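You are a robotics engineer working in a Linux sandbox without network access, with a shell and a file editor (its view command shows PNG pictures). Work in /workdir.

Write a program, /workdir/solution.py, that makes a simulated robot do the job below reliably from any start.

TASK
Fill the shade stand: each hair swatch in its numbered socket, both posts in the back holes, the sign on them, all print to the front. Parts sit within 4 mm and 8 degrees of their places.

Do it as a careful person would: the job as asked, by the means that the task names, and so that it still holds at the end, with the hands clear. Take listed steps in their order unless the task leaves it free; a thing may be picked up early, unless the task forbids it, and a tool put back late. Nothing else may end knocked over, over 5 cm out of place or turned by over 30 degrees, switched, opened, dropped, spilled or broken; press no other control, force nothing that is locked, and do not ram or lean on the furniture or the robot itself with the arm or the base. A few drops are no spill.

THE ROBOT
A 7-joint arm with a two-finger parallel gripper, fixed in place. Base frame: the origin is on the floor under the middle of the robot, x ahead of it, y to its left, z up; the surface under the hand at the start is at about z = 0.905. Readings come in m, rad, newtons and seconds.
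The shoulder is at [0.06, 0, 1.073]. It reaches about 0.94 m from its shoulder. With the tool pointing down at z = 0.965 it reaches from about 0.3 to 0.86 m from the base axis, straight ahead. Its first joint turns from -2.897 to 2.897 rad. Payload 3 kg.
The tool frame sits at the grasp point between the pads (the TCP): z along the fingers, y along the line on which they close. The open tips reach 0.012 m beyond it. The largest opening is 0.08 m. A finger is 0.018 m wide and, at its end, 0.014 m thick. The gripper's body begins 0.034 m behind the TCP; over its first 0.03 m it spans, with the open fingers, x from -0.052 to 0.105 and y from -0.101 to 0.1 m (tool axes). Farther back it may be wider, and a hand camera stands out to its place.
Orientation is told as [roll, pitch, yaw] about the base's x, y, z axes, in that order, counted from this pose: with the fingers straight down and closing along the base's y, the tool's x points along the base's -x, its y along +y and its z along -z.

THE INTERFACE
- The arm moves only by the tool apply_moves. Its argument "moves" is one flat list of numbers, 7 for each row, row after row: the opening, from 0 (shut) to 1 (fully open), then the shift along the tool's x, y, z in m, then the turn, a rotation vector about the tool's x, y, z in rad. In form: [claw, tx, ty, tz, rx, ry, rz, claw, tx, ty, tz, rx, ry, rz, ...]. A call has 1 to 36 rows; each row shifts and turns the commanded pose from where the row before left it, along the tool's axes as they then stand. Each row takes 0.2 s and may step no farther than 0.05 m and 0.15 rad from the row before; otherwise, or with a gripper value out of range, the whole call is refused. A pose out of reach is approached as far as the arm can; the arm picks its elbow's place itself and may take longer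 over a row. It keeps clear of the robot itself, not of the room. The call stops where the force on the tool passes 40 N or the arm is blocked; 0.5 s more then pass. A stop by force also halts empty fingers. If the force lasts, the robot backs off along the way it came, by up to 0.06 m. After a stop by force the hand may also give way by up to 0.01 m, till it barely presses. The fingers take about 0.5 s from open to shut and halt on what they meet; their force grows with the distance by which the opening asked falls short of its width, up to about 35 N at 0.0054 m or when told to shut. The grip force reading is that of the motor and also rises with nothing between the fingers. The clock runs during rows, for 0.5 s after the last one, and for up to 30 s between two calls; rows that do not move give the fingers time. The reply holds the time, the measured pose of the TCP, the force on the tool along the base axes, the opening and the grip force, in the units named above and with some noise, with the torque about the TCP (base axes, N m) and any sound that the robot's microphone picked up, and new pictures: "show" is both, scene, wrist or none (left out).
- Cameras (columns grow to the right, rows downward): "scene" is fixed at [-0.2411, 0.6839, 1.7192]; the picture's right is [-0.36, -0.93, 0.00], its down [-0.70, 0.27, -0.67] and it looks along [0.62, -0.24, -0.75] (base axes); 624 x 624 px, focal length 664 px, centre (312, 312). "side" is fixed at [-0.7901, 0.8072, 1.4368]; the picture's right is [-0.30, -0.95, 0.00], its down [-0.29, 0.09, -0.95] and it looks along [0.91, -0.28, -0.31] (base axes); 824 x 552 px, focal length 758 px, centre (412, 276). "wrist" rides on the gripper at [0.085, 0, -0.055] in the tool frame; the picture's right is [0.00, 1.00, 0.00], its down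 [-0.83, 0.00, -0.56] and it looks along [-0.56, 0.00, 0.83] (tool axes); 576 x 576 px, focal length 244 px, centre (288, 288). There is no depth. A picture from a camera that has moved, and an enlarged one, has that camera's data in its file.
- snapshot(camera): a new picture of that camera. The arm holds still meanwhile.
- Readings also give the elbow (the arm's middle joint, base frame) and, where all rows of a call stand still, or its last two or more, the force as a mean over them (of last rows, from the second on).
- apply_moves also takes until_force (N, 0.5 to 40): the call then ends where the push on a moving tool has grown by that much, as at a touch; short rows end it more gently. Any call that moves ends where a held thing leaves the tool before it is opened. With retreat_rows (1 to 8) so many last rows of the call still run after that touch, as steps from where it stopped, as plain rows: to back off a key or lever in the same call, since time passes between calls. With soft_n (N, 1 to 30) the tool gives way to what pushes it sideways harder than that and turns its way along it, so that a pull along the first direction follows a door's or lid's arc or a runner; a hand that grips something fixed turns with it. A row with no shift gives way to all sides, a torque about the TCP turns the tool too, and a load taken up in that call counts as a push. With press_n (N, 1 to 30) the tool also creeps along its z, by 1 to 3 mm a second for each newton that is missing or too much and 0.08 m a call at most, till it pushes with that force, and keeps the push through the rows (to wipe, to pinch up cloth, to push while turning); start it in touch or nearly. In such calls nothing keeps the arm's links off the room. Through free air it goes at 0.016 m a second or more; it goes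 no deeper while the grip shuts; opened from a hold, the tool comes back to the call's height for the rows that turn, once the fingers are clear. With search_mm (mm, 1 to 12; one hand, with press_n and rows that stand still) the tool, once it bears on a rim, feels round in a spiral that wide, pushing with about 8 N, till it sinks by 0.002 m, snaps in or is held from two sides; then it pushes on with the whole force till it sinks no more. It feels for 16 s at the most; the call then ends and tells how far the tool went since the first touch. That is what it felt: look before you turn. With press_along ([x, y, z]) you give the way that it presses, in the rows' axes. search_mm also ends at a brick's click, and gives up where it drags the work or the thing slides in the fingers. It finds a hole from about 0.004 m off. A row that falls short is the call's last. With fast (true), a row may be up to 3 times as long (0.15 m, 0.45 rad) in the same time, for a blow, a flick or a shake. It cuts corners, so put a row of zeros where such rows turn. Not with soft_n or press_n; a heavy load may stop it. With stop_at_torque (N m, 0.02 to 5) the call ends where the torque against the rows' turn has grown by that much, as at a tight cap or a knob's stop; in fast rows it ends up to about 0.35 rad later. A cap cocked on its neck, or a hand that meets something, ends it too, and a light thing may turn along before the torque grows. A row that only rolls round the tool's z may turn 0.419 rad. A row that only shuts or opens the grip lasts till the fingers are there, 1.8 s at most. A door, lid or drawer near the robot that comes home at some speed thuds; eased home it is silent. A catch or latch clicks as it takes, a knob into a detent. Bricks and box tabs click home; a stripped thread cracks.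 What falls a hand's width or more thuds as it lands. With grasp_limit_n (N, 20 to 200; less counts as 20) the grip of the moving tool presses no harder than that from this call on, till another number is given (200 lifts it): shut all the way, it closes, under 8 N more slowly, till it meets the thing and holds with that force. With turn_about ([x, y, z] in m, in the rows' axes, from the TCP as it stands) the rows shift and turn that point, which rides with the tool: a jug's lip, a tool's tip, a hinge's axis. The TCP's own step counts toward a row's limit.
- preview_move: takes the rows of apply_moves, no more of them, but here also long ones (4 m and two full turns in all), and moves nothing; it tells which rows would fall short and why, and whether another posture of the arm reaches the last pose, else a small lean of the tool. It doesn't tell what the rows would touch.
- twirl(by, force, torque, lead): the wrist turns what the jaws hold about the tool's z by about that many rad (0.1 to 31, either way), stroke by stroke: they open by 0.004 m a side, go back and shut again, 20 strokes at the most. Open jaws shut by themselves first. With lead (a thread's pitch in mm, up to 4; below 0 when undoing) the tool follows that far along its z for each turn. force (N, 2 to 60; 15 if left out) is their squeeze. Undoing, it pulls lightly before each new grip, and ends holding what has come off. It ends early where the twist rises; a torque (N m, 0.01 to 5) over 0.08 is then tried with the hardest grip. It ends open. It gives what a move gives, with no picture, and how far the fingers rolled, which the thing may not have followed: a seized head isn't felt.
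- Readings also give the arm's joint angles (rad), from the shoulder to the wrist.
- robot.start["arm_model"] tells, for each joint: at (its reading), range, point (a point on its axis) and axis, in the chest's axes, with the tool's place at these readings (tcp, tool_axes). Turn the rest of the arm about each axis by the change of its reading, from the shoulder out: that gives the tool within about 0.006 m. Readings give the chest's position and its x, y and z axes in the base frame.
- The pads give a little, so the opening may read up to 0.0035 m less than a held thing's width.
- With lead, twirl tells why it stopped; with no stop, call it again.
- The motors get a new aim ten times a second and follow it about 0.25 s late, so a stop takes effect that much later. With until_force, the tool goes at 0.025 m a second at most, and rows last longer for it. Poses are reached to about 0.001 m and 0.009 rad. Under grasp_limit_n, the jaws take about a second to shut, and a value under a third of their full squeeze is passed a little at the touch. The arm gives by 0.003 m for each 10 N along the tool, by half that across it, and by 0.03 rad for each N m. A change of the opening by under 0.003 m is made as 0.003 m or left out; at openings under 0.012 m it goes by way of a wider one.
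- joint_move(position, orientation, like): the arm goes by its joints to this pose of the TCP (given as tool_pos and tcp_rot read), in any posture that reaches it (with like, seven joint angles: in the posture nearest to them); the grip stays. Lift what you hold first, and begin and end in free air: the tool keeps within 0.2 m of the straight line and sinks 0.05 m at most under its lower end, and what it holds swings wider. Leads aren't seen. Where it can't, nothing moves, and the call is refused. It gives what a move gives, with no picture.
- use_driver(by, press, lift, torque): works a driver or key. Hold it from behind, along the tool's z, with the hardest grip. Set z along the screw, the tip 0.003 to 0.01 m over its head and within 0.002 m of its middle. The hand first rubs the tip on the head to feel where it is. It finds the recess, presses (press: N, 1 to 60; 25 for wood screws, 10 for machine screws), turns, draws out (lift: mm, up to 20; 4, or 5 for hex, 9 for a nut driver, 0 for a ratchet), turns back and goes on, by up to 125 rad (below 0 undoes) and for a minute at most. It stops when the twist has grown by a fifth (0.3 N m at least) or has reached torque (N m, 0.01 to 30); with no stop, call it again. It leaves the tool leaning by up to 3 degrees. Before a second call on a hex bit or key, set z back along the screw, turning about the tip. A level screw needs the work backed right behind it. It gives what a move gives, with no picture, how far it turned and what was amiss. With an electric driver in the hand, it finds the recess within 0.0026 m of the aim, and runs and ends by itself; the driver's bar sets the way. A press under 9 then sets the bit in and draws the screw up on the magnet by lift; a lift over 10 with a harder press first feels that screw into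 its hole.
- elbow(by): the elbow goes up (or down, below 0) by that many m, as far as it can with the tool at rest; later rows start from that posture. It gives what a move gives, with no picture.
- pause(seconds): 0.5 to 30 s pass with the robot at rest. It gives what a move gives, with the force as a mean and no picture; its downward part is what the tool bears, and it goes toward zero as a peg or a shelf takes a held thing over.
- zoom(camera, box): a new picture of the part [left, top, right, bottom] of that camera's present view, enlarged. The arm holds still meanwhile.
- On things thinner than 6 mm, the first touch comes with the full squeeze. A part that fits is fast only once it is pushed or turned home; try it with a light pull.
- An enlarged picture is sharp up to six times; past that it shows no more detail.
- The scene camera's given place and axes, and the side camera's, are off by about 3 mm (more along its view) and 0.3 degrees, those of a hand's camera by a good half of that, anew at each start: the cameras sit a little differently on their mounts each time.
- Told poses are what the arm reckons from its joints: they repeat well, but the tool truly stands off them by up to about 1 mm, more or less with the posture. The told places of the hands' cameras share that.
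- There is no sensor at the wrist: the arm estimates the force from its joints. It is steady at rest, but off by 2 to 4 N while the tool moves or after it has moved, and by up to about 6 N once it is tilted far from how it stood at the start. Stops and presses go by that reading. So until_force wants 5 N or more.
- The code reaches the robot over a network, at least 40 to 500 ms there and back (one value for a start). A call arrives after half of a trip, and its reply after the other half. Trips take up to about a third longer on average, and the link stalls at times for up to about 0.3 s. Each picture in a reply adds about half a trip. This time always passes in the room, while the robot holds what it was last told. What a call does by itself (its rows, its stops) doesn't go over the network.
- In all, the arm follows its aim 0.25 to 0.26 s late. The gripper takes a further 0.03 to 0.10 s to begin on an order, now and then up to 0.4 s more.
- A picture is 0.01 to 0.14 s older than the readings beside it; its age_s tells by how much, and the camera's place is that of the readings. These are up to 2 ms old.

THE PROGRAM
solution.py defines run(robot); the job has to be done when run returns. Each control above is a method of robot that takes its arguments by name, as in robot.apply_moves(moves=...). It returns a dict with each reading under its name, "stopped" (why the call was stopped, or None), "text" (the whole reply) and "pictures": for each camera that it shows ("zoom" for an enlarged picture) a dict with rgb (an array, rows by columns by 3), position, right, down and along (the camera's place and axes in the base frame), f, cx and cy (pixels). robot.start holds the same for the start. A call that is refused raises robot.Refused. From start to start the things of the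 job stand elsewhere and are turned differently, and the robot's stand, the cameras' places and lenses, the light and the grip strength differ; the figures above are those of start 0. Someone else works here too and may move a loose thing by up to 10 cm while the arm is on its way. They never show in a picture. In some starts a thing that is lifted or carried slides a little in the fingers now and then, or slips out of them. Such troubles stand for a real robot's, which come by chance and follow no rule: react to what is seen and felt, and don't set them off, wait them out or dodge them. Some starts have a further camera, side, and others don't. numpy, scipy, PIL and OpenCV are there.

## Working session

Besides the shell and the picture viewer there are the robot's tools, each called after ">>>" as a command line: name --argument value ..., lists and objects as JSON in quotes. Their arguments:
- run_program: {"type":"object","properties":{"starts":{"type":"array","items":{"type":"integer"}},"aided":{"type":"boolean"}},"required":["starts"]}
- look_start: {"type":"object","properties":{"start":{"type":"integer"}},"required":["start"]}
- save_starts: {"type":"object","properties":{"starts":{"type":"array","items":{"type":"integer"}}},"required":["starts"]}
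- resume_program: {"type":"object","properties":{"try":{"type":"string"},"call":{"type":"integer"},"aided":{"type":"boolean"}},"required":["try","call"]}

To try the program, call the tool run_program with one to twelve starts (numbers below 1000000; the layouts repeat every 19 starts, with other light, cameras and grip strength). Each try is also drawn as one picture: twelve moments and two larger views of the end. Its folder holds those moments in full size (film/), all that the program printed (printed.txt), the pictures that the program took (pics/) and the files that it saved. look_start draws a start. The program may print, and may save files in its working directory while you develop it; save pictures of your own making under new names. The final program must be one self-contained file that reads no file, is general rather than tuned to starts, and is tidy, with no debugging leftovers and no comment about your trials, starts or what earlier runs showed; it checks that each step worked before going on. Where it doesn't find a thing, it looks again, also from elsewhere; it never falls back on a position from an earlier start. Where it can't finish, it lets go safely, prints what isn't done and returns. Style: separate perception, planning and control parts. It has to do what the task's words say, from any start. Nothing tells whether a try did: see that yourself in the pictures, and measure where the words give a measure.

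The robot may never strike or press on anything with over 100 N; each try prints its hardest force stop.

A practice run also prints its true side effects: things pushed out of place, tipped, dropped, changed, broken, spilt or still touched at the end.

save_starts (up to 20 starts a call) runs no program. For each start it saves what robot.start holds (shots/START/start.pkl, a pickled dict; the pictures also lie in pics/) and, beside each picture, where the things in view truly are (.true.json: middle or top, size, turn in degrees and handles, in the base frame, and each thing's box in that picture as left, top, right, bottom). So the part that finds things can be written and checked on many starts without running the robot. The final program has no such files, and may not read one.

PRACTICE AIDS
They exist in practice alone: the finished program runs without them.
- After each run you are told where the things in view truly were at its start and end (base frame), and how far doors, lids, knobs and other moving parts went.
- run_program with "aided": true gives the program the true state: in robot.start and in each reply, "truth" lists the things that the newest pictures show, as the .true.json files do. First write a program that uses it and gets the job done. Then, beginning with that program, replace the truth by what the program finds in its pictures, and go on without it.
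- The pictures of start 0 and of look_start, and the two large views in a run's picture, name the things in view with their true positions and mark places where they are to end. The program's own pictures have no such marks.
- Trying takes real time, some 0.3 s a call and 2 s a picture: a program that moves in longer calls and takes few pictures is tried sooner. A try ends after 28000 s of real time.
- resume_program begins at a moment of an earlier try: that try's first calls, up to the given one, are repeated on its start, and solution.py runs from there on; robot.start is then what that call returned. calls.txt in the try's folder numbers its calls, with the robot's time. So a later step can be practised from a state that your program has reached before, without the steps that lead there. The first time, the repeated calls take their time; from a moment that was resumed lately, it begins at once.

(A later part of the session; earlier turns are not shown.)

```bash
cd /workdir && cat src/a_geometry.py src/b_shapes.py
```

```text
"""Fill the shade stand: twelve hair swatches, two posts and the sign.

The file has four parts: geometry (the shapes of the things), perception (pictures to
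poses), planning (grips and paths that touch nothing) and control (the arm and the job).
Poses are 4 x 4 matrices in the base frame, lengths are in metres unless marked MM.
"""
import collections
import contextlib
import copy
import functools
import itertools

import cv2
import numpy as np
from scipy.ndimage import gaussian_filter1d
from scipy.optimize import least_squares, linear_sum_assignment
from scipy.spatial.transform import Rotation

# ======================================================================================
# Geometry
# ======================================================================================

MM = 0.001
DEG = np.pi / 180
X, Y, Z = np.eye(3)
TABLE_Z = 0.905


def pose(shift=(0, 0, 0), turn=(0, 0, 0)):
    """The pose with this origin and this rotation vector."""
    out = np.eye(4)
    out[:3, :3] = Rotation.from_rotvec(np.array(turn, float)).as_matrix()
    out[:3, 3] = shift
    return out


def poses(shifts, turns):
    out = np.tile(np.eye(4), (len(shifts), 1, 1))
    out[:, :3, :3] = Rotation.from_rotvec(turns).as_matrix()
    out[:, :3, 3] = shifts
    return out


def frame(x, y, z, origin):
    out = np.eye(4)
    out[:3] = np.column_stack([x, y, z, origin])
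    return out


def moved(start, shift):
    """The same pose, shifted along the base axes."""
    out = start.copy()
    out[..., :3, 3] += shift
    return out


def raised(start, height):
    return moved(start, height * Z)


def inverse(transform):
    return np.linalg.inv(transform)


def apply(transform, points):
    """Points (..., 3) carried by one pose, or points (m, 3) by a stack of n poses."""
    if transform.ndim == 2:
        return points @ transform[:3, :3].T + transform[:3, 3]
    return points @ transform[:, :3, :3].transpose(0, 2, 1) + transform[:, None, :3, 3]


def turn_of(transform):
    return Rotation.from_matrix(transform[:3, :3]).as_rotvec()


def gap(first, second):
    """Distance and angle between two poses."""
    step = inverse(first) @ second
    return np.linalg.norm(step[:3, 3]), np.linalg.norm(turn_of(step))


def near(first, second, distance, angle):
    return all(np.less(gap(first, second), (distance, angle)))


def yaw_of(transform):
    return np.arctan2(transform[1, 0], transform[0, 0])


def unit(vectors):
    return vectors / np.maximum(np.linalg.norm(vectors, axis=-1, keepdims=True), 1e-12)


def wrapped(angle):
    return (angle + np.pi) % (2 * np.pi) - np.pi


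class Box:
    """A block of a shape, given by its spans in millimetres."""

    def __init__(self, xs, ys, zs, tone=None, radius=0.0, sharp=True):
        self.low, self.high = np.array([xs, ys, zs], float).T * MM
        self.tone, self.radius, self.sharp = tone, radius * MM, sharp
        self.centre, self.half = (self.low + self.high) / 2, (self.high - self.low) / 2

    def distance(self, points):
        """Signed distance of the points from the block."""
        over = np.abs(points - self.centre) - self.half
        return np.linalg.norm(np.maximum(over, 0), axis=-1) + np.minimum(over.max(-1), 0)

    def crossed(self, starts, ends, margin=0.0):
        """Which of the segments pass through the block, grown by the margin."""
        run = ends - starts
        run = np.where(np.abs(run) < 1e-9, 1e-9, run)
        first = (self.low - margin - starts) / run
        second = (self.high + margin - starts) / run
        enter = np.maximum(np.minimum(first, second).max(-1), 0)
        return enter < np.minimum(np.maximum(first, second).min(-1), 1)

    def surface(self, pitch):
        """Points that cover the faces, edges and corners."""
        ticks = [np.linspace(a, b, int(np.ceil((b - a) / pitch)) + 1)
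                 for a, b in zip(self.low, self.high)]
        grid = np.stack(np.meshgrid(*ticks), -1).reshape(-1, 3)
        return grid[self.distance(grid) > -1e-6]


class Shape:
    """Blocks, and labels printed on their fronts, with the edges cut into short pieces.

    Each piece lies between two faces with the normals `first` and `second`; for a label,
    `first` is the normal of its face and `second` points away from the label.
    """

    def __init__(self, boxes, labels=(), piece=10.0):
        self.boxes, self.labels = list(boxes), list(labels)
        self.corners = np.concatenate([box.surface(1.0) for box in self.boxes])
        self.centre = (self.corners.min(0) + self.corners.max(0)) / 2
        rows = []
        for box in self.boxes + self.labels:
            printed = box in self.labels
            for along, (one, two) in enumerate(((1, 2), (0, 2), (1, 0))):
                length = 2 * (box.half[along] - max(box.radius, 1.2 * MM))
                if length <= 0:
                    continue
                count = max(1, round(length / (piece * MM)))
                for sign_one, sign_two in itertools.product((-1,) if printed else (-1, 1), (-1, 1)):
                    first, second = sign_one * np.eye(3)[one], sign_two * np.eye(3)[two]
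                    middle = box.centre + (first + second) * (box.half - box.radius)
                    half = np.eye(3)[along] * length / count / 2
                    rows += [(middle + half * (2 * i + 1 - count), half, first, second,
                              box.radius, printed, box.sharp, box.tone or "") for i in range(count)]
        rows = [row for row in rows if row[5] or self.distance(
            row[0] + (row[2] + row[3]) * (row[4] + 0.3 * MM)) > 0]
        (self.middle, self.half, self.first, self.second,
         self.radius, self.printed, self.sharp, self.tone) = map(np.array, zip(*rows))

    def distance(self, points):
        return np.min([box.distance(points) for box in self.boxes], 0)

    def surface(self, pitch):
        return np.concatenate([box.surface(pitch) for box in self.boxes])

    def outline(self, eyes):
        """For eyes (n, 3): which pieces show as an outline, where, and their outward ways."""
        sight = unit(eyes[:, None] - self.middle)
        first, second = (sight * self.first).sum(-1), (sight * self.second).sum(-1)
        shown = np.where(self.printed, first > 0.12, first * second < 0)
        outward = unit(np.cross(self.half, sight))
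        away = self.second + self.first * ~self.printed[:, None]
        outward *= np.sign((outward * away).sum(-1, keepdims=True))
        return shown, self.middle + outward * self.radius[:, None], outward


class Solid:
    """Placed shapes as one set of blocks, for measuring clearances."""

    def __init__(self, things):
        placed = [(box, where) for shape, where in things for box in shape.boxes]
        self.centres = np.array([apply(where, box.centre) for box, where in placed])
        self.axes = np.array([where[:3, :3].T for _, where in placed])
        self.halves = np.array([box.half for box, _ in placed])
        self.spans = (np.abs(self.axes) * self.halves[..., None]).sum(1)

    def clearance(self, other, far=0.05):
        """The least gap to the other solid, up to `far`; below zero where they overlap."""
        apart = np.abs(self.centres[:, None] - other.centres) - self.spans[:, None] - other.spans
        mine, theirs = np.nonzero(apart.max(-1) < far)
        first, second = self.axes[mine], other.axes[theirs]
        crossed = np.cross(first[:, :, None], second[:, None]).reshape(-1, 9, 3)
        usable = np.linalg.norm(crossed, axis=-1, keepdims=True) > 1e-3
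        ways = np.concatenate([first, second, np.where(usable, unit(crossed), Z)], 1)
        gaps = np.abs(ways @ (self.centres[mine] - other.centres[theirs])[..., None])
        for axes, halves in ((first, self.halves[mine]), (second, other.halves[theirs])):
            gaps -= np.abs(ways @ axes.transpose(0, 2, 1)) @ halves[..., None]
        return gaps.max(1).min(initial=far)


class Kind:
    """What all parts of one sort have in common; millimetres and degrees.

    depth: how far it goes into or onto its seat; heights: where it may be gripped, best first;
    widths: its thickness there for each turn of the hand; tips: how far the closing fingers
    may tip it; eye: from where to look at it; face: where its print is; alike: moves that leave
    it the same.
    """

    def __init__(self, name, shape, depth, heights, widths, eye, tips=(0,), face=None, alike=(np.eye(4),)):
        self.name, self.shape, self.eye, self.face, self.alike = name, shape, eye, face, alike
        self.depth, self.heights, self.tips = depth * MM, np.array(heights) * MM, np.array(tips) * DEG
        self.widths = {turn * DEG: width * MM for turn, width in widths.items()}


def hand_shape(opening):
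    """The hand in the tool frame, with its fingers this far apart."""
    return hand_in_millimetres(round(opening / MM))


@functools.cache
def hand_in_millimetres(opening):
    half = opening / 2
    boxes = [Box((-21, 21), (-103, 103), (-120, -36)), Box((-53, -29), (-18, 18), (-88, -49)),
             Box((76, 111), (-13, 13), (-88, -52)), Box((20, 85), (-7, 7), (-105, -72)),
             Box((-46, 46), (-92, 106), (-260, -112))]
    for side in (-1, 1):
        boxes += [Box((-9, 9), sorted((side * half, side * (half + 17))), (-10, 10.5)),
                  Box((-11, 11), sorted((side * (half + 8), side * (half + 27))), (-36, -10))]
    return Shape(boxes, piece=1000)


# Every thing has x to its right, y to its back and z up, with its print facing -y.
COLUMNS = (np.arange(6) - 2.5) * 46
STAND = Shape(
    [Box((-143, 143), (-59, -11), (0, 30), "dark"), Box((-143, 143), (-11, 59), (0, 60), "dark")],
    [Box((x - 19.3, x + 19.3), (-11.6, -11.6), (35, 57.7), "white") for x in COLUMNS], piece=16)
HOLDER = Shape([Box((-88, 88), (-66, -23), (0, 22), "wood"), Box((-88, 88), (23, 66), (0, 22), "wood"),
                Box((-88, 88), (-23, 23), (0, 4), "wood")], piece=16)
# In the stand's frame: the counter, and the room that is left to the salon's things behind it.
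ROOM = Shape([Box((-900, 900), (-260, 600), (-100, 0)), Box((-900, 900), (175, 600), (0, 100)),
              Box((-900, 900), (290, 600), (0, 400))], piece=1000)
UNSEEN = Shape([Box((-900, 900), (-260, 600), (0, 135))], piece=1000)

SWATCH = Kind(
    "swatch",
    Shape([Box((-7, 7), (-3.5, 3.5), (0, 18), "white", 1.0), Box((-13, 13), (-8, 8), (16, 36), "white", 1.5),
           Box((-12.5, 12.5), (-6, 6), (36, 82), "hair", sharp=False)], piece=2.6),
    depth=16, heights=(63, 70, 76, 52), widths={180: 12, 0: 12, 90: 25, 270: 25}, eye=(25, -60, 200),
    face=Box((-11, 11), (-8, -8), (17.5, 34.5)))
POST = Kind(
    "post", Shape([Box((-6, 6), (-6, 6), (0, 125), "gold", 0.7)], piece=8),
    depth=24, heights=(103, 111, 95, 80, 62), widths={180: 12}, eye=(70, -70, 235),
    alike=[pose(turn=quarter * 90 * DEG * Z) @ flip
           for flip in (np.eye(4), pose(125 * MM * Z, np.pi * X)) for quarter in range(4)])
SIGN = Kind(
    "sign", Shape([Box((-125, 125), (-11, 11), (0, 50), "dark")], piece=10),
    depth=20, heights=(25, 31, 37, 42), widths={180: 22, 0: 22}, eye=(0, 0, 265),
    tips=(0, 8, -8, 16, -16, 22, -22, 28, -28, 34, -34),
    face=Box((-100, 100), (-11, -11), (8, 42)))

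# Where the feet of the parts go, in the frames of the stand and of a holder.
SOCKETS = np.array([(x, y, z) for y, z in ((-35, 14), (12.1, 44)) for x in COLUMNS]) * MM
NUMERALS = np.array([(x, y, z) for y, z in ((-50.5, 30), (-2.8, 60)) for x in COLUMNS]) * MM
POST_HOLES = np.array([(-100, 47.1, 36), (100, 47.1, 36)]) * MM
SIGN_SEAT = np.array([0, 47.1, 141]) * MM
SLOTS = np.array([(x, y, 5.5) for y in (-45, 45) for x in (-66, -22, 22, 66)]) * MM
SLOT_DEPTH = 16.5 * MM
SEATS_FOR = {SWATCH: SOCKETS, POST: POST_HOLES, SIGN: []}
SLOTS_FOR = {SWATCH: SLOTS[[0, 1, 2, 3, 5, 6]], POST: SLOTS[[4, 7]], SIGN: []}


class Part:
    """A thing to be placed: where it is believed to be (None if unknown), and its seat on the stand."""

    def __init__(self, kind, where):
        self.kind, self.shape, self.name = kind, kind.shape, kind.name
        self.pose, self.last_seen = where, where
        self.seat = None
        self.prints = []
        self.tries, self.failed_takes = 0, []


class Scene:
    """What is known of the things on the counter."""

    def __init__(self):
        self.stand = None
        self.holders, self.parts = [], []
        self.surveyed = False

    def of_kind(self, *kinds):
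        return [part for part in self.parts if part.kind in kinds]

    def fixtures(self):
        return [(STAND, self.stand)] + [(HOLDER, holder) for holder in self.holders]

    def loose_things(self, but=None):
        return [(part.shape, part.pose) for part in self.parts if part is not but and part.pose is not None]

    def things(self, but=None):
        return self.fixtures() + self.loose_things(but)

    def solid(self, but=None):
        room = [ROOM] if self.surveyed else [ROOM, UNSEEN]
        return Solid([(shape, self.stand) for shape in room] + self.things(but))

    def has_room_for(self, shape, where, but=None):
        return Solid([(shape, where)]).clearance(Solid(self.things(but))) > -4 * MM

    def is_home(self, part):
        middle = pose(part.shape.centre)
        return part.pose is not None and any(
            near(part.pose @ same @ middle, self.stand @ pose(part.seat) @ middle, 3 * MM, 6 * DEG)
            for same in part.kind.alike)

    def holder_of(self, part):
        return next((holder for holder in self.holders if HOLDER.distance(apply(inverse(holder), part.pose[:3, 3])) < 0
                     and part.pose[2, 2] > 0.99), None)
```

```bash
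cd /workdir && cat src/c_perception.py src/d_search.py src/e_print.py
```

```text
# ======================================================================================
# Perception
# ======================================================================================

EDGE_CONTRAST = {"dark": (-1 / 3, -1 / 3, -1 / 3), "white": (0, 0.3, 0.7), "wood": (1, 0, -1)}


class Camera:
    """What is learnt about one camera: how it sits on its mount, and its colour cast."""

    def __init__(self):
        self.offset = np.eye(4)
        self.white = None


class View:
    """One picture, with the place of its camera and the things that may hide others in it."""

    def __init__(self, picture, camera, hand=None):
        self.rgb = np.asarray(picture["rgb"], np.float32)
        self.f, self.middle = picture["f"], np.array([picture["cx"], picture["cy"]])
        self.size = np.array(self.rgb.shape[1::-1])
        axes = np.column_stack([picture[key] for key in ("right", "down", "along")])
        self.told = frame(*Rotation.from_matrix(axes).as_matrix().T, picture["position"])
        self.camera, self.hand = camera, hand
        self.maps = {}

    @property
    def pose(self):
        return self.told @ self.camera.offset

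    @property
    def eye(self):
        return self.pose[:3, 3]

    def from_elsewhere(self, told):
        other = copy.copy(self)
        other.told = told
        return other

    def project(self, points):
        where = self.pose
        local = (points - where[:3, 3]) @ where[:3, :3]
        return self.middle + self.f * local[..., :2] / np.maximum(local[..., 2:], 1e-3)

    def contains(self, pixels, margin=0.0):
        return ((pixels > margin) & (pixels < self.size - margin)).all(-1)

    def hidden(self, points, blockers=()):
        """Which points lie behind the hand or behind one of the placed shapes."""
        out = np.zeros(points.shape[:-1], bool)
        for shape, where in ([self.hand] if self.hand else []) + list(blockers):
            back = inverse(where)
            starts, eye = apply(back, points), apply(back, self.eye)
            for box in shape.boxes:
                if box.distance(eye) > 4 * MM:
                    out |= box.crossed(starts, eye, 0.5 * MM)
        return out

    def blended(self, points, tones, blockers):
        """Which points have, right behind them, another thing of their own material."""
        out = np.zeros(len(points), bool)
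        beyond = points + unit(points - self.eye) * 0.3
        for shape, where in blockers:
            alike = [box for box in shape.boxes + shape.labels if box.tone in tones]
            for box in alike:
                back = inverse(where)
                out |= (tones == box.tone) & box.crossed(apply(back, points), apply(back, beyond), 0.5 * MM)
        return out


def sample(image, pixels):
    """The image's values at these pixel places (..., 2)."""
    flat = pixels.reshape(-1, 2).astype(np.float32) - 0.5
    flat = np.concatenate([flat, np.zeros((-len(flat) % 1000, 2), np.float32)]).reshape(-1, 1000, 2)
    values = cv2.remap(image, flat, None, cv2.INTER_LINEAR, borderMode=cv2.BORDER_REPLICATE)
    count = pixels.size // 2
    return values.reshape(-1, *image.shape[2:])[:count].reshape(pixels.shape[:-1] + image.shape[2:])


class Edges:
    """The pieces of a shape's outline that a view should show, and where it does show them."""

    def __init__(self, view, shape, where, reach, blockers=()):
        self.view = view
        eye = apply(inverse(where), view.eye)
        shown, points, outward = (part[0] for part in shape.outline(eye[None]))
        shown = shown & shape.sharp
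        for end in (-1, 0, 1):
            beside = points + end * shape.half + outward * 1.0 * MM
            beyond = beside + unit(beside - eye) * 0.3
            for box in shape.boxes:
                shown &= ~box.crossed(beside + unit(eye - beside) * 0.5 * MM, eye, -0.2 * MM)
                shown &= ~box.crossed(beside, beyond, -0.2 * MM) | (shape.tone != box.tone)
            world = apply(where, beside)
            shown &= view.contains(view.project(world), 3) & ~view.hidden(world, blockers)
            shown &= ~view.blended(world, shape.tone, blockers)
        self.points, self.outward = points[shown], outward[shown]
        self.expected = int(shown.sum())
        self.pixels, self.normals = np.zeros((2, self.expected, 2))
        self.scale, self.weights = np.ones(self.expected), np.zeros(self.expected)
        if self.expected:
            self.measure(where, shape.half[shown], outward[shown], shape.tone[shown], reach)

    def measure(self, where, half, outward, tones, reach):
        view = self.view
        world = apply(where, self.points)
        centre = view.project(world)
        along = view.project(apply(where, self.points + half)) - centre
        normals = unit(along[:, ::-1] * (1, -1))
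        out = view.project(apply(where, self.points + outward * MM)) - centre
        normals *= np.sign((normals * out).sum(-1, keepdims=True))
        self.scale = view.f / ((world - view.eye) @ view.pose[:3, 2])
        limit = np.maximum(reach * self.scale, 1.5)
        steps = np.arange(-np.ceil(limit.max()) - 5, np.ceil(limit.max()) + 5.1, 0.5)
        spread = np.linspace(-1, 1, 13)
        pixels = (centre[:, None, None] + steps[:, None, None] * normals[:, None, None]
                  + spread[:, None] * along[:, None, None])
        profile = sample(view.rgb, pixels).mean(2)
        blur = 2 * np.clip(np.median(limit) / 8, 0.9, 2.0)
        fall = -gaussian_filter1d(profile, blur, axis=1, order=1) * blur * 2.5
        strength = np.linalg.norm(fall, axis=-1) / np.sqrt(3)
        for tone, mix in EDGE_CONTRAST.items():
            strength[tones == tone] = fall[tones == tone] @ mix
        peak = (strength >= np.roll(strength, 1, 1)) & (strength > np.roll(strength, -1, 1))
        nearness = np.clip(1 - 0.6 * (steps / limit[:, None]) ** 2, 0, 1)
        merit = np.sqrt(np.maximum(strength, 0)) * nearness * peak * (np.abs(steps) <= limit[:, None])
        best = np.clip(merit.argmax(1), 1, len(steps) - 2)
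        rows = np.arange(len(best))
        before, top, after = (strength[rows, best + k] for k in (-1, 0, 1))
        offset = steps[best] + 0.25 * (after - before) / np.maximum(2 * top - before - after, 1e-6)
        floor = 1.5 + 0.025 * profile[rows, best].mean(-1)
        self.weights = np.clip((top / floor - 1) / 5, 0, 1) * (merit[rows, best] > 0)
        self.weights *= np.clip(np.linalg.norm(along, axis=1) / 6, 0.3, 1)
        self.pixels = centre + np.where(self.weights > 0, offset, 0)[:, None] * normals
        self.normals = normals

    def misfit(self, where):
        """How far each piece lies from its edge in the picture, in metres at the thing."""
        error = self.view.project(apply(where, self.points)) - self.pixels
        return (error * self.normals).sum(-1) / self.scale

    def residuals(self, where, reach):
        """Misfits in units of their noise, levelled off for pieces that found a wrong edge."""
        noise = np.hypot(0.35 / self.scale, 0.1 * MM)
        knee = np.maximum(1.5 * noise, reach / 4)
        ratio = self.misfit(where) / knee
        share = min(1, 12 / max(self.expected, 1))  # the pieces of one view have errors in common
        return np.sign(ratio) * np.sqrt(share * self.weights * np.log1p(ratio ** 2)) * knee / noise

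    def matched(self, where):
        near = np.abs(self.misfit(where)) < np.hypot(0.8 / self.scale, 0.35 * MM)
        return near & (self.weights > 0.1)


# A pose, with the share of its outline that the pictures show: in all, and in its least shown
# direction; `pieces` counts what they should show.
Match = collections.namedtuple("Match", "pose share weakest pieces")


def match_of(edge_sets, where):
    ways = np.concatenate([edges.outward for edges in edge_sets])
    found = ways[np.concatenate([edges.matched(where) for edges in edge_sets])]
    slack = 0.3 * np.eye(3)
    shares = np.linalg.eigvals(np.linalg.solve(ways.T @ ways + slack, found.T @ found + slack))
    return Match(where, len(found) / max(len(ways), 10), min(shares.real.min(), len(found) / 10), len(ways))


def fit(shape, start, views, spread, reaches, blockers=(), about=None):
    """Fits the shape's outline to the views; returns the match.

    `spread` tells how far the pose may differ from `start` (mm and degrees, in the frame
    `about`), `reaches` how far from the outline each round looks for edges (mm).
    """
    about = start @ pose(shape.centre) if about is None else about
    spread = np.array(spread) * np.repeat([MM, DEG], 3)
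    free, local = spread > 0, inverse(about) @ start

    def place(values):
        step = np.zeros(6)
        step[free] = values * spread[free]
        return about @ pose(step[:3], step[3:]) @ local

    def residuals(values):
        where = place(values)
        return np.concatenate([edges.residuals(where, reach) for edges in edge_sets] + [values])

    values = np.zeros(free.sum())
    for reach in np.array(reaches) * MM:
        edge_sets = [Edges(view, shape, place(values), reach, blockers) for view in views]
        values = least_squares(residuals, values, max_nfev=15).x
    edge_sets = [Edges(view, shape, place(values), 1.5 * MM, blockers) for view in views]
    return match_of(edge_sets, place(values))


def calibrate(camera, views, stand, reaches):
    """Finds how the camera sits on its mount, together with the stand's pose, from its outline.

    In the match, `weakest` is the share in the view that agrees least.
    """
    spread = np.array([4, 4, 6, 6, 6, 6, 20, 20, 1, 50]) * MM

    def place(values):
        step = values * spread
        camera.offset = pose(step[:3], step[3:6])
        return stand @ pose(step[6:9], step[9] * Z)

    def residuals(values):
        where = place(values)
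        return np.concatenate([edges.residuals(where, reach) for edges in edge_sets] + [values])

    values = np.zeros(10)
    for reach in np.array(reaches) * MM:
        where = place(values)
        edge_sets = [Edges(view, STAND, where, reach) for view in views]
        values = least_squares(residuals, values, max_nfev=20).x
    where = place(values)
    return match_of(edge_sets, where)._replace(weakest=min(match_of([edges], where).share for edges in edge_sets))


def colour_features(view):
    """Brightness, redness and yellowness of each pixel, free of exposure and colour cast."""
    if "features" not in view.maps:
        smooth = cv2.GaussianBlur(view.rgb, (0, 0), 1.0)
        grey = smooth.mean(-1)
        if view.camera.white is None:
            low, high = np.percentile(grey, (55, 95))
            pale = (grey > low) & (grey < high) & (smooth.min(-1) > 0.65 * smooth.max(-1))
            view.camera.white = np.median(smooth[pale] / grey[pale, None], 0)
        red, green, blue = np.moveaxis(smooth / view.camera.white, -1, 0)
        total = red + green + blue + 15
        view.maps["features"] = (grey / np.percentile(grey, 75), (red - green) / total,
                                 ((red + green) / 2 - blue) / total)
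    return view.maps["features"]


def ramp(values, zero, one):
    return np.clip((values - zero) / (one - zero), 0, 1)


def tone_map(view, tone):
    """How much each pixel looks like that material, from 0 to 1."""
    if tone not in view.maps:
        bright, red, yellow = colour_features(view)
        if tone == "dark":
            out = ramp(bright, 0.55, 0.35) * ramp(np.hypot(red, yellow), 0.12, 0.07)
        elif tone == "wood":
            out = (ramp(yellow, 0.04, 0.075) * ramp(yellow, 0.21, 0.16) * ramp(bright, 0.15, 0.3)
                   * ramp(np.abs(red - 0.47 * yellow), 0.04, 0.02))
        elif tone == "white":
            out = ramp(bright, 0.3, 0.6)
        view.maps[tone] = out.astype(np.float32)
    return view.maps[tone]


def read_tone(view, tone, points):
    """How much these points look like that material, and whether they are in sight."""
    if "sight" not in view.maps:
        view.maps["sight"] = sight = np.ones(view.rgb.shape[:2], np.float32)
        for box in view.hand[0].boxes if view.hand else ():
            surface = apply(view.hand[1], box.surface(12 * MM))
            surface = surface[(surface - view.eye) @ view.pose[:3, 2] > 25 * MM]
            if len(surface):
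                cv2.fillConvexPoly(sight, cv2.convexHull(view.project(surface).astype(np.int32)), 0)
    pixels = view.project(points)
    seen = sample(view.maps["sight"], pixels) * view.contains(pixels)
    return np.array([sample(tone_map(view, tone), pixels) * seen, seen])


class Silhouette:
    """Scores many poses of a shape at once: its material inside the outline, and not outside."""

    def __init__(self, shape, views, pitch, halo):
        self.shape, self.views, self.halo = shape, views, halo
        self.inside = []
        for box in shape.boxes:
            counts = np.maximum(np.round(2 * box.half / pitch), 1)
            ticks = [(np.arange(n) + 0.5) / n * 2 - 1 for n in counts]
            ticks[2] = [1.0] if shape.labels else ticks[2]
            points = box.centre + np.stack(np.meshgrid(*ticks), -1).reshape(-1, 3) * box.half
            self.inside.append((box.tone, points))

    def fill(self, candidates, view):
        """The shares of each candidate that look right, and that are in sight."""
        total = np.concatenate([read_tone(view, tone, apply(candidates, points))
                                for tone, points in self.inside], -1).mean(-1)
        if self.shape.labels:
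            labels = apply(candidates, np.array([label.centre for label in self.shape.labels]))
            facing = (unit(labels[:, 0] - view.eye) * candidates[:, :3, 1]).sum(-1) > 0.1
            total[0] *= 1 + 0.5 * facing * read_tone(view, "white", labels)[0].mean(1)
        return total

    def spill(self, candidates, view):
        eyes = np.einsum("nji,nj->ni", candidates[:, :3, :3], view.eye - candidates[:, :3, 3])
        shown, points, outward = self.shape.outline(eyes)
        shown &= ~self.shape.printed
        beside = points + outward * self.halo
        for box in self.shape.boxes:
            shown &= ~box.crossed(eyes[:, None], 2 * beside - eyes[:, None])
        world = apply(candidates, beside)
        values = np.zeros(shown.shape)
        for tone in {box.tone for box in self.shape.boxes}:
            pieces = self.shape.tone == tone
            values[:, pieces] = read_tone(view, tone, world[:, pieces])[0]
        return (values * shown).sum(1) / np.maximum(shown.sum(1), 1)

    def score(self, candidates, quick=False):
        totals = np.zeros((2, len(candidates)))
        for start in range(0, len(candidates), 4000):
            part = slice(start, start + 4000)
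            for view in self.views:
                totals[:, part] += self.fill(candidates[part], view)
                if not quick:
                    totals[0, part] -= self.spill(candidates[part], view)
        return totals[0] / (totals[1] + 0.3)


def distinct(shape, candidates, scores, count, apart):
    """The best candidates whose corners lie apart from those of all better ones."""
    corners = apply(candidates, shape.corners[::3])
    scores, chosen = scores.copy(), []
    while len(chosen) < count and np.isfinite(scores.max()):
        chosen.append(scores.argmax())
        scores[np.linalg.norm(corners - corners[chosen[-1]], axis=-1).max(1) < apart] = -np.inf
    return chosen


def climb(score, shape, seeds, shift, turn, rounds=7, brood=40):
    """Improves each seed by ever smaller random steps, with these spreads along the base axes."""
    random = np.random.default_rng(0)
    seeds, rows = seeds.copy(), np.arange(len(seeds))
    for size in 0.72 ** np.arange(rounds):
        steps = random.normal(size=(brood, 6)) * np.r_[shift, turn] * size
        steps[0] = 0
        centres = apply(seeds, shape.centre[None])
        tries = np.repeat(seeds[:, None], brood, 1)
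        tries[..., :3, 3] -= centres
        tries = poses(steps[:, :3], steps[:, 3:]) @ tries
        tries[..., :3, 3] += centres
        scores = score(tries.reshape(-1, 4, 4)).reshape(len(seeds), brood)
        seeds, best = tries[rows, scores.argmax(1)], scores.max(1)
    return seeds, best


def find_standing(shape, views, centre, span, count, front=None):
    """Likely poses of a shape that stands on the counter within `span` of `centre`, best first.

    A shape that looks the same from behind is turned to face within a right angle of `front`.
    """
    ticks = np.arange(-span, span, 10 * MM)
    spots = np.stack(np.meshgrid(centre[0] + ticks, centre[1] + ticks, [centre[2]]), -1).reshape(-1, 3)
    like, seen = sum(read_tone(view, shape.boxes[0].tone, spots + Z * shape.centre[2]) for view in views)
    spots = spots[like > 0.25 * (seen + 0.3)]
    if not len(spots):
        return []
    yaws = np.arange(-180, 180, 7.5) * DEG if front is None else front + np.arange(-90, 90, 7.5) * DEG
    candidates = poses(np.repeat(spots, len(yaws), 0), np.tile(yaws, len(spots))[:, None] * Z)
    rough = Silhouette(shape, views, 45 * MM, 12 * MM)
    candidates = candidates[np.argsort(-rough.score(candidates, quick=True))[:12000]]
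    seeds = candidates[distinct(shape, candidates, rough.score(candidates), 12 * count, 25 * MM)]
    fine = Silhouette(shape, views, 20 * MM, 5 * MM)
    seeds, scores = climb(fine.score, shape, seeds, (8 * MM, 8 * MM, 0), (0, 0, 4 * DEG))
    return [seeds[i] for i in distinct(shape, seeds, scores, count, 25 * MM) if scores[i] > 0.15]


def face_picture(view, where, across, up, size, pitch=0.25 * MM):
    """The grey picture of a flat patch around the origin of `where`, seen square on."""
    columns, rows = (np.arange(-length / 2, length / 2, pitch) for length in size)
    points = columns[None, :, None] * across - rows[:, None, None] * up
    return sample(view.rgb, view.project(apply(where, points))).mean(-1)


def front_picture(view, kind, where):
    face = kind.face
    return face_picture(view, where @ pose(face.centre), X, Z, 2 * face.half[::2])


def bears_print(picture):
    low, high = np.percentile(cv2.GaussianBlur(picture, (0, 0), 1.5), (4, 96))
    return high - low > 0.4 * high + 10


def glyph(picture, dark):
    """The print in a picture as a unit vector that is free of its place, size and contrast."""
    ink = cv2.GaussianBlur(picture, (0, 0), 1.0) * (-1 if dark else 1)
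    ink = cv2.morphologyEx(ink, cv2.MORPH_TOPHAT, np.ones((35, 35) if dark else (45, 45)))
    full = max(np.percentile(ink, 97), 1)
    ink = ramp(ink, 0.3 * full, full).astype(np.float32) + 1e-6
    moments = cv2.moments(ink)
    centre = np.array([moments["m10"], moments["m01"]]) / moments["m00"]
    spread = np.sqrt(np.array([moments["mu20"], moments["mu02"]]) / moments["m00"])
    ticks = np.linspace(-2.3, 2.3, 32)
    even = sample(np.pad(ink, 1), np.stack(np.meshgrid(ticks, ticks), -1) * spread + centre + 1.5)
    even = cv2.GaussianBlur(even, (0, 0), 1.0).ravel()
    return unit(even - even.mean())


def socket_numerals(views, stand):
    """The numeral in front of each socket of the stand, from the view most nearly above it."""
    numerals = []
    for spot in NUMERALS:
        where = stand @ pose(spot)
        view = min(views, key=lambda view: np.linalg.norm(view.eye - where[:3, 3]))
        numerals.append(glyph(face_picture(view, where, X, Y, (22 * MM, 15 * MM)), dark=False))
    return numerals


def match_numbers(prints, numerals):
    """For the glyphs that were read on each clip: the socket with that numeral, and their likeness."""
    likeness = np.array([np.mean(glyphs, 0) for glyphs in prints]) @ np.array(numerals).T
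    clips, sockets = linear_sum_assignment(-likeness)
    return [(clip, socket, likeness[clip, socket]) for clip, socket in zip(clips, sockets)]
```

```bash
cd /workdir && cat src/h_plan.py src/m_arm.py
```

```text
# ======================================================================================
# Planning
# ======================================================================================

TOOL_DOWN = pose(turn=np.pi * Y)
SHOULDER = np.array([0.06, 0, 1.073])
ROLL_MIDDLE, ROLL_FREEDOM = -45 * DEG, 150 * DEG
STEEPEST_LEAN = 52 * DEG
FULL_OPENING = 0.08


def upright_tool(position, yaw, pitch=0.0):
    """The tool pointing down with its camera on the side opposite to the heading `yaw`."""
    return pose(position, yaw * Z) @ TOOL_DOWN @ pose(turn=pitch * Y)


def lean_of(tool):
    return np.arccos(np.clip(-tool[..., 2, 2], -1, 1))


def flange_of(tool):
    """The end of the arm as seen from the shoulder; like the next ones, it also takes a stack of poses."""
    return tool[..., :3, 3] - 0.207 * tool[..., :3, 2] - SHOULDER


def bearing_of(tool):
    flange = flange_of(tool)
    return np.arctan2(flange[..., 1], flange[..., 0])


def roll_of(tool):
    """About how far the last joint stands from the middle of its range."""
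    turn = tool @ TOOL_DOWN
    heading = np.arctan2(turn[..., 1, 0] - turn[..., 0, 1], turn[..., 0, 0] + turn[..., 1, 1])
    return wrapped(bearing_of(tool) - heading - ROLL_MIDDLE)


def within_reach(tool):
    axis, flange = tool[..., :3, 2], flange_of(tool)
    outward = unit(flange - axis * (flange * axis).sum(-1, keepdims=True))
    stretch = np.linalg.norm(flange - 0.088 * outward, axis=-1)
    return (0.21 < stretch) & (stretch < 0.702) & (lean_of(tool) < STEEPEST_LEAN) & (abs(roll_of(tool)) < ROLL_FREEDOM)


def between(start, end, share):
    turned = start @ pose(turn=share * turn_of(inverse(start) @ end))
    return moved(turned, share * (end - start)[:3, 3])


def subdivide(waypoints, shift, turn):
    """The path through the waypoints in steps no longer than these."""
    path = [waypoints[0]]
    for start, end in itertools.pairwise(waypoints):
        distance, angle = gap(start, end)
        count = int(np.ceil(max(distance / shift, angle / turn) - 1e-6))
        path += [between(start, end, (step + 1) / count) for step in range(count)]
    return path


def halfway(start, end):
    """The pose between the two for which the last joint takes the way that its range allows."""
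    turn = bearing_of(end) - roll_of(end) - bearing_of(start) + roll_of(start)
    first, second = start.copy(), end.copy()
    first[:3, :3] = pose(turn=turn / 2 * Z)[:3, :3] @ start[:3, :3]
    second[:3, :3] = pose(turn=-turn / 2 * Z)[:3, :3] @ end[:3, :3]
    return between(first, second, 0.5)


def clearance(load, tool, solid):
    """The gap between the solid and the shapes that ride with the tool."""
    return Solid([(shape, tool @ where) for shape, where in load]).clearance(solid)


def is_clear(load, waypoints, solid, margin):
    return all(clearance(load, tool, solid) >= margin
               for tool in itertools.chain(waypoints, subdivide(waypoints, 15 * MM, 0.1)))


def bare_hand(opening):
    return [(hand_shape(opening), np.eye(4))]


def route(start, goal, load, solid, margin, floor=0.0):
    """The lowest way up, across and down that keeps the margin; None if there is none in reach."""
    for height in max(min(start[2, 3], goal[2, 3]), floor) + np.arange(0, 0.3, 0.008):
        up, over = (raised(end, max(height - end[2, 3], 0)) for end in (start, goal))
        if not all(within_reach(end) for end in (up, over) if end[2, 3] > start[2, 3] + MM):
            return None
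        across = [up, halfway(up, over), over]
        if is_clear(load, across, solid, margin):
            return across + [goal] if is_clear(load[:1], [over, goal], solid, 0.5 * MM) else None
    return None


def viewing_poses(eye, target, heading, mount, opening, solid):
    """Poses of the tool that show the target from near the eye, the most fitting first."""
    inward = unit((SHOULDER - eye) * (1, 1, 0))
    options = itertools.product((0, 30, 60, 100, 150), (0, 30, 70), (0, -45, 45, -90, 90, -135, 135, 180),
                                (0, -12, 12, -24, 24, -36))
    for nearer, higher, turn, pitch in sorted(
            options, key=lambda o: o[0] / 15 + o[1] / 20 + abs(o[2]) / 40 + abs(o[3]) / 12):
        tool = upright_tool((0, 0, 0), heading + turn * DEG, pitch * DEG)
        tool = moved(tool, eye + (nearer * inward + higher * Z) * MM - apply(tool, mount[:3, 3]))
        right, down, ahead = apply(inverse(tool @ mount), target)
        in_sight = abs(right) < 0.7 * ahead and -0.9 * ahead < down < 0.12 * ahead
        if in_sight and within_reach(tool) and clearance(bare_hand(opening), tool, solid) > 25 * MM:
            yield tool


class Grip:
    """A way to hold a part: its pose in the tool frame, its width, and how unhandy that is.

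    `tip` is the move over one of its bottom edges that the closing fingers give the part.
    """

    def __init__(self, held, width, cost=0.0, tip=np.eye(4)):
        self.held, self.width, self.cost, self.tip = held, width, cost, tip

    def tool_for(self, where):
        return where @ inverse(self.held)


# A pose to set a part down in, and how deep it sinks into its mate on the way there.
Goal = collections.namedtuple("Goal", "pose depth")
# How a part is moved: the grip, the tool's pose and opening for taking it, and where it goes.
Transfer = collections.namedtuple("Transfer", "grip take opening goal")
HANDY = 5.5  # the highest cost of a transfer with a nearly upright hand and room to spare


@functools.cache
def grips_of(kind):
    grips = []
    for (rank, height), (turn, width), pitch, aside, tip in itertools.product(
            enumerate(kind.heights), kind.widths.items(), range(-50, 51, 5), (0, 4, -4, 8, -8), kind.tips):
        spot = apply(pose(turn=turn * Z), np.array([aside * MM, 0, height]))
        edge = pose(-np.sign(tip) * width / 2 * Y)
        cost = rank + abs(aside) / 2 + 6 * (abs(np.sin(turn)) > 0.5) + 3 * (turn == 0)
        grips.append(Grip(inverse(upright_tool(spot, turn, pitch * DEG)), width, cost,
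                          edge @ pose(turn=tip * X) @ inverse(edge)))
    return grips


def free_opening(tool, width, own, solid, margin):
    """An opening with which the hand is clear of the part `own` and of all else, or None."""
    for play in np.array([24, 16, 10, 6, 34, 44, 56]) * MM:
        hand = bare_hand(min(width + play, FULL_OPENING))
        if clearance(hand, tool, solid) >= margin and clearance(hand, tool, own) >= min(play / 4, 4 * MM):
            return min(width + play, FULL_OPENING)
    return None


def approach_of(tool):
    """Where the last stretch to a grip begins: above it, in the plane between the fingers."""
    return moved(tool, 42 * MM * unit(Z - tool[..., :3, 1] * tool[..., 2:3, 1]))


def takes(scene, part, dearest):
    """Ways to take the part, the handiest first: grip, tool pose, opening and the margin they keep."""
    solid, own = scene.solid(but=part), Solid([(part.shape, part.pose)])
    grips = grips_of(part.kind)
    relative = np.array([grip.tip for grip in grips]) @ inverse(np.array([grip.held for grip in grips]))
    tools = np.concatenate([part.pose @ same @ relative for same in part.kind.alike])
    options = []
    for index in np.nonzero(within_reach(tools) & within_reach(raised(approach_of(tools), 10 * MM)))[0]:
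        grip, take = grips[index % len(grips)], tools[index]
        cost = grip.cost + lean_of(take) / (10 * DEG) + abs(roll_of(take)) / (90 * DEG)
        cost += 3 * sum(near(take, failed, 12 * MM, 18 * DEG) for failed in part.failed_takes)
        options += [(cost + penalty, margin * MM, grip, take) for margin, penalty in ((7, 0), (3, 2.5), (1, 6))
                    if cost + penalty < dearest]
    for _, margin, grip, take in sorted(options, key=lambda option: option[0]):
        opening = free_opening(take, grip.width, own, solid, margin)
        if opening and clearance(bare_hand(opening), approach_of(take), solid) >= margin:
            yield grip, take, opening, margin


def carrying_route(part, grip, start, goal, solid, margin):
    """The way from the tool pose `start` to the goal, or None if the part cannot be put there."""
    put = grip.tool_for(goal.pose)
    if not within_reach(put) or clearance(bare_hand(grip.width + 6 * MM), put, solid) < margin:
        return None
    for sag in (25 * MM, 5 * MM):  # room for the part to slide down in the fingers
        load = bare_hand(grip.width) + [(part.shape, grip.held),
                                        (part.shape, inverse(put) @ raised(goal.pose, -sag))]
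        way = route(start, put, load, solid, 10 * MM)
        if way:
            return way
    return None


def transfers(scene, part, goals, dearest=np.inf):
    """Ways to take the part and bring it to one of the goals, the best first."""
    solid = scene.solid(but=part)
    for grip, take, opening, margin in takes(scene, part, dearest) if goals else ():
        for goal in goals:
            if carrying_route(part, grip, take, goal, solid, margin):
                yield Transfer(grip, take, opening, goal)
                break


def free_goals(scene, part, goals):
    """The goals that no other part is in the way of; the sign is meant to meet the posts."""
    others = [(other.shape, other.pose) for other in scene.parts if other is not part
              and other.pose is not None and (part.kind, other.kind) != (SIGN, POST)]
    return [goal for goal in goals if not others or Solid([(part.shape, goal.pose)]).clearance(Solid(others)) > MM]


def home_goals(scene, part):
    return free_goals(scene, part, [Goal(scene.stand @ pose(part.seat), part.kind.depth)])


def slot_goals(scene, part):
    return [Goal(holder @ pose(slot, turn * Z), SLOT_DEPTH)
            for holder in scene.holders for slot in SLOTS_FOR[part.kind] for turn in (0, np.pi)]


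def spare_goals(scene, part):
    """Empty slots of the holders, then empty seats of the stand, where the part can wait."""
    slots = sorted(slot_goals(scene, part), key=lambda goal: gap(goal.pose, part.last_seen)[0])
    seats = [Goal(scene.stand @ pose(seat, turn * Z), part.kind.depth)
             for seat in SEATS_FOR[part.kind] for turn in (0, np.pi)]
    return free_goals(scene, part, slots + seats)


def can_move(scene, part, goals, dearest=np.inf):
    return next(transfers(scene, part, goals, dearest), None) is not None


def clearing_move(scene, part):
    """A post and a slot to move it to, after which the part is handy to take; or None."""
    for post in scene.of_kind(POST):
        here = post.pose
        if post is part or post.tries > 2 or here is None or scene.is_home(post) or gap(here, part.pose)[0] > 0.15:
            continue
        for goal in free_goals(scene, post, slot_goals(scene, post)[::2]):
            post.pose = goal.pose
            helps = can_move(scene, part, home_goals(scene, part), HANDY)
            post.pose = here
            if helps and gap(here, goal.pose)[0] > 20 * MM and can_move(scene, post, [goal]):
                return post, [goal]
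    return None


def next_move(scene, parts):
    """Which part to move next, and its goals, so that all these parts get home; None if none can."""
    def waits(part):  # a swatch in the back row would be in the hand's way to the socket before it
        return part.kind is SWATCH and any(
            other.kind is SWATCH and other.seat[0] == part.seat[0] and other.seat[1] < part.seat[1] for other in parts)

    for group in ([part for part in parts if not waits(part)], [part for part in parts if waits(part)]):
        for part in group:
            if can_move(scene, part, home_goals(scene, part), HANDY):
                return part, home_goals(scene, part)
        for part in group:
            move = clearing_move(scene, part)
            if move:
                return move
        for goals_of in (home_goals, spare_goals):
            for part in group:
                goals = [goal for goal in goals_of(scene, part) if gap(goal.pose, part.pose)[0] > 20 * MM
                         or goals_of is home_goals]
                if can_move(scene, part, goals):
                    return part, goals
    return None

# ======================================================================================
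# Control
# ======================================================================================

CRUISE, CARRY, CREEP = 40 * MM, 20 * MM, 4 * MM  # path per row


class Setback(Exception):
    """A step did not work."""


class Arm:
    """Moves the tool to poses in the base frame and keeps the latest readings."""

    def __init__(self, robot):
        self.robot, self.reading = robot, robot.start
        self.opening = min(self.width, FULL_OPENING)

    @property
    def tool(self):
        turn = Rotation.from_euler("xyz", self.reading["tcp_rot"]).as_rotvec()
        return pose(self.reading["tool_pos"], turn) @ TOOL_DOWN

    @property
    def width(self):
        return self.reading["width"]

    def rows(self, path):
        steps = [inverse(start) @ end for start, end in itertools.pairwise(path)]
        return np.ravel([[self.opening / FULL_OPENING, *step[:3, 3], *turn_of(step)] for step in steps]).tolist()

    def send(self, path, **guard):
        self.reading = self.robot.apply_moves(moves=self.rows(path), **guard)
        return self.reading["stopped"]

    def can_follow(self, waypoints):
        path = subdivide([self.tool] + list(waypoints), 0.25, 0.8)
        return len(path) < 2 or "would fall short" not in self.robot.preview_move(moves=self.rows(path))

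    def follow(self, waypoints, step=CRUISE, within=2.5 * MM, **guard):
        """Goes through the waypoints; tells whether it got to the last one without being stopped."""
        path = subdivide([self.tool] + list(waypoints), step, 0.04 + 2.4 * step)
        for first in range(0, len(path) - 1, 36):
            part = path[first:first + 37]
            if self.send(part, **guard) or not near(self.tool, part[-1], 15 * MM, 0.1):
                return False
        for _ in range(2):
            if not near(self.tool, path[-1], within, 12 * within) and self.send([self.tool, path[-1]], **guard):
                return False
        return near(self.tool, path[-1], 4 * MM, 0.05)

    def set_opening(self, opening):
        self.opening = opening
        self.send([self.tool] * 2)

    def press_down(self, force, **search):
        """Presses straight down and takes the push off again; returns the lowest height that the tool came to."""
        self.send([self.tool] * 11, press_n=force, press_along=(-Z @ self.tool[:3, :3]).tolist(), **search)
        height, push = self.tool[2, 3], self.reading["contact_force"][2]
        if push > 5:
            self.send([self.tool, raised(self.tool, (push - 3) * 0.4 * MM)])
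        return min(height, self.tool[2, 3])

    def raise_elbow(self):
        """Brings the elbow back up if it has swung to one side."""
        if abs(self.reading["joint angles"][2]) > 0.6:
            with contextlib.suppress(self.robot.Refused):
                self.reading = self.robot.elbow(by=0.2)


class Eyes:
    """Takes pictures and turns them into views."""

    def __init__(self, robot, arm):
        self.robot, self.arm = robot, arm
        self.cameras = {name: Camera() for name in robot.start["pictures"]}
        self.first = {name: View(picture, self.cameras[name])
                      for name, picture in robot.start["pictures"].items()}
        self.mount = inverse(arm.tool) @ self.first["wrist"].told
        for view in self.first.values():
            colour_features(view)

    def look(self, at=None, margin=15, name="wrist"):
        """A new view; with points `at`, one that is enlarged to just show them."""
        whole = self.first[name]
        if at is None:
            picture = self.robot.snapshot(camera=name)["pictures"][name]
        else:
            if name == "wrist":
                whole = whole.from_elsewhere(self.arm.tool @ self.mount)
            picture = self.robot.zoom(camera=name, box=zoom_box(whole, at, margin))["pictures"]["zoom"]
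        view = View(picture, self.cameras[name])
        tool = view.told @ inverse(self.mount) if name == "wrist" else self.arm.tool
        view.hand = (hand_shape(self.arm.width), tool)
        return view


def zoom_box(view, points, margin):
    pixels = np.clip(view.project(points), 0, view.size)
    low, high = pixels.min(0) - margin, pixels.max(0) + margin
    size = view.size * np.clip(((high - low) / view.size).max(), 1 / 6, 1)
    corner = np.clip((low + high - size) / 2, 0, view.size - size)
    return [int(round(value)) for value in (*corner, *(corner + size))]
```

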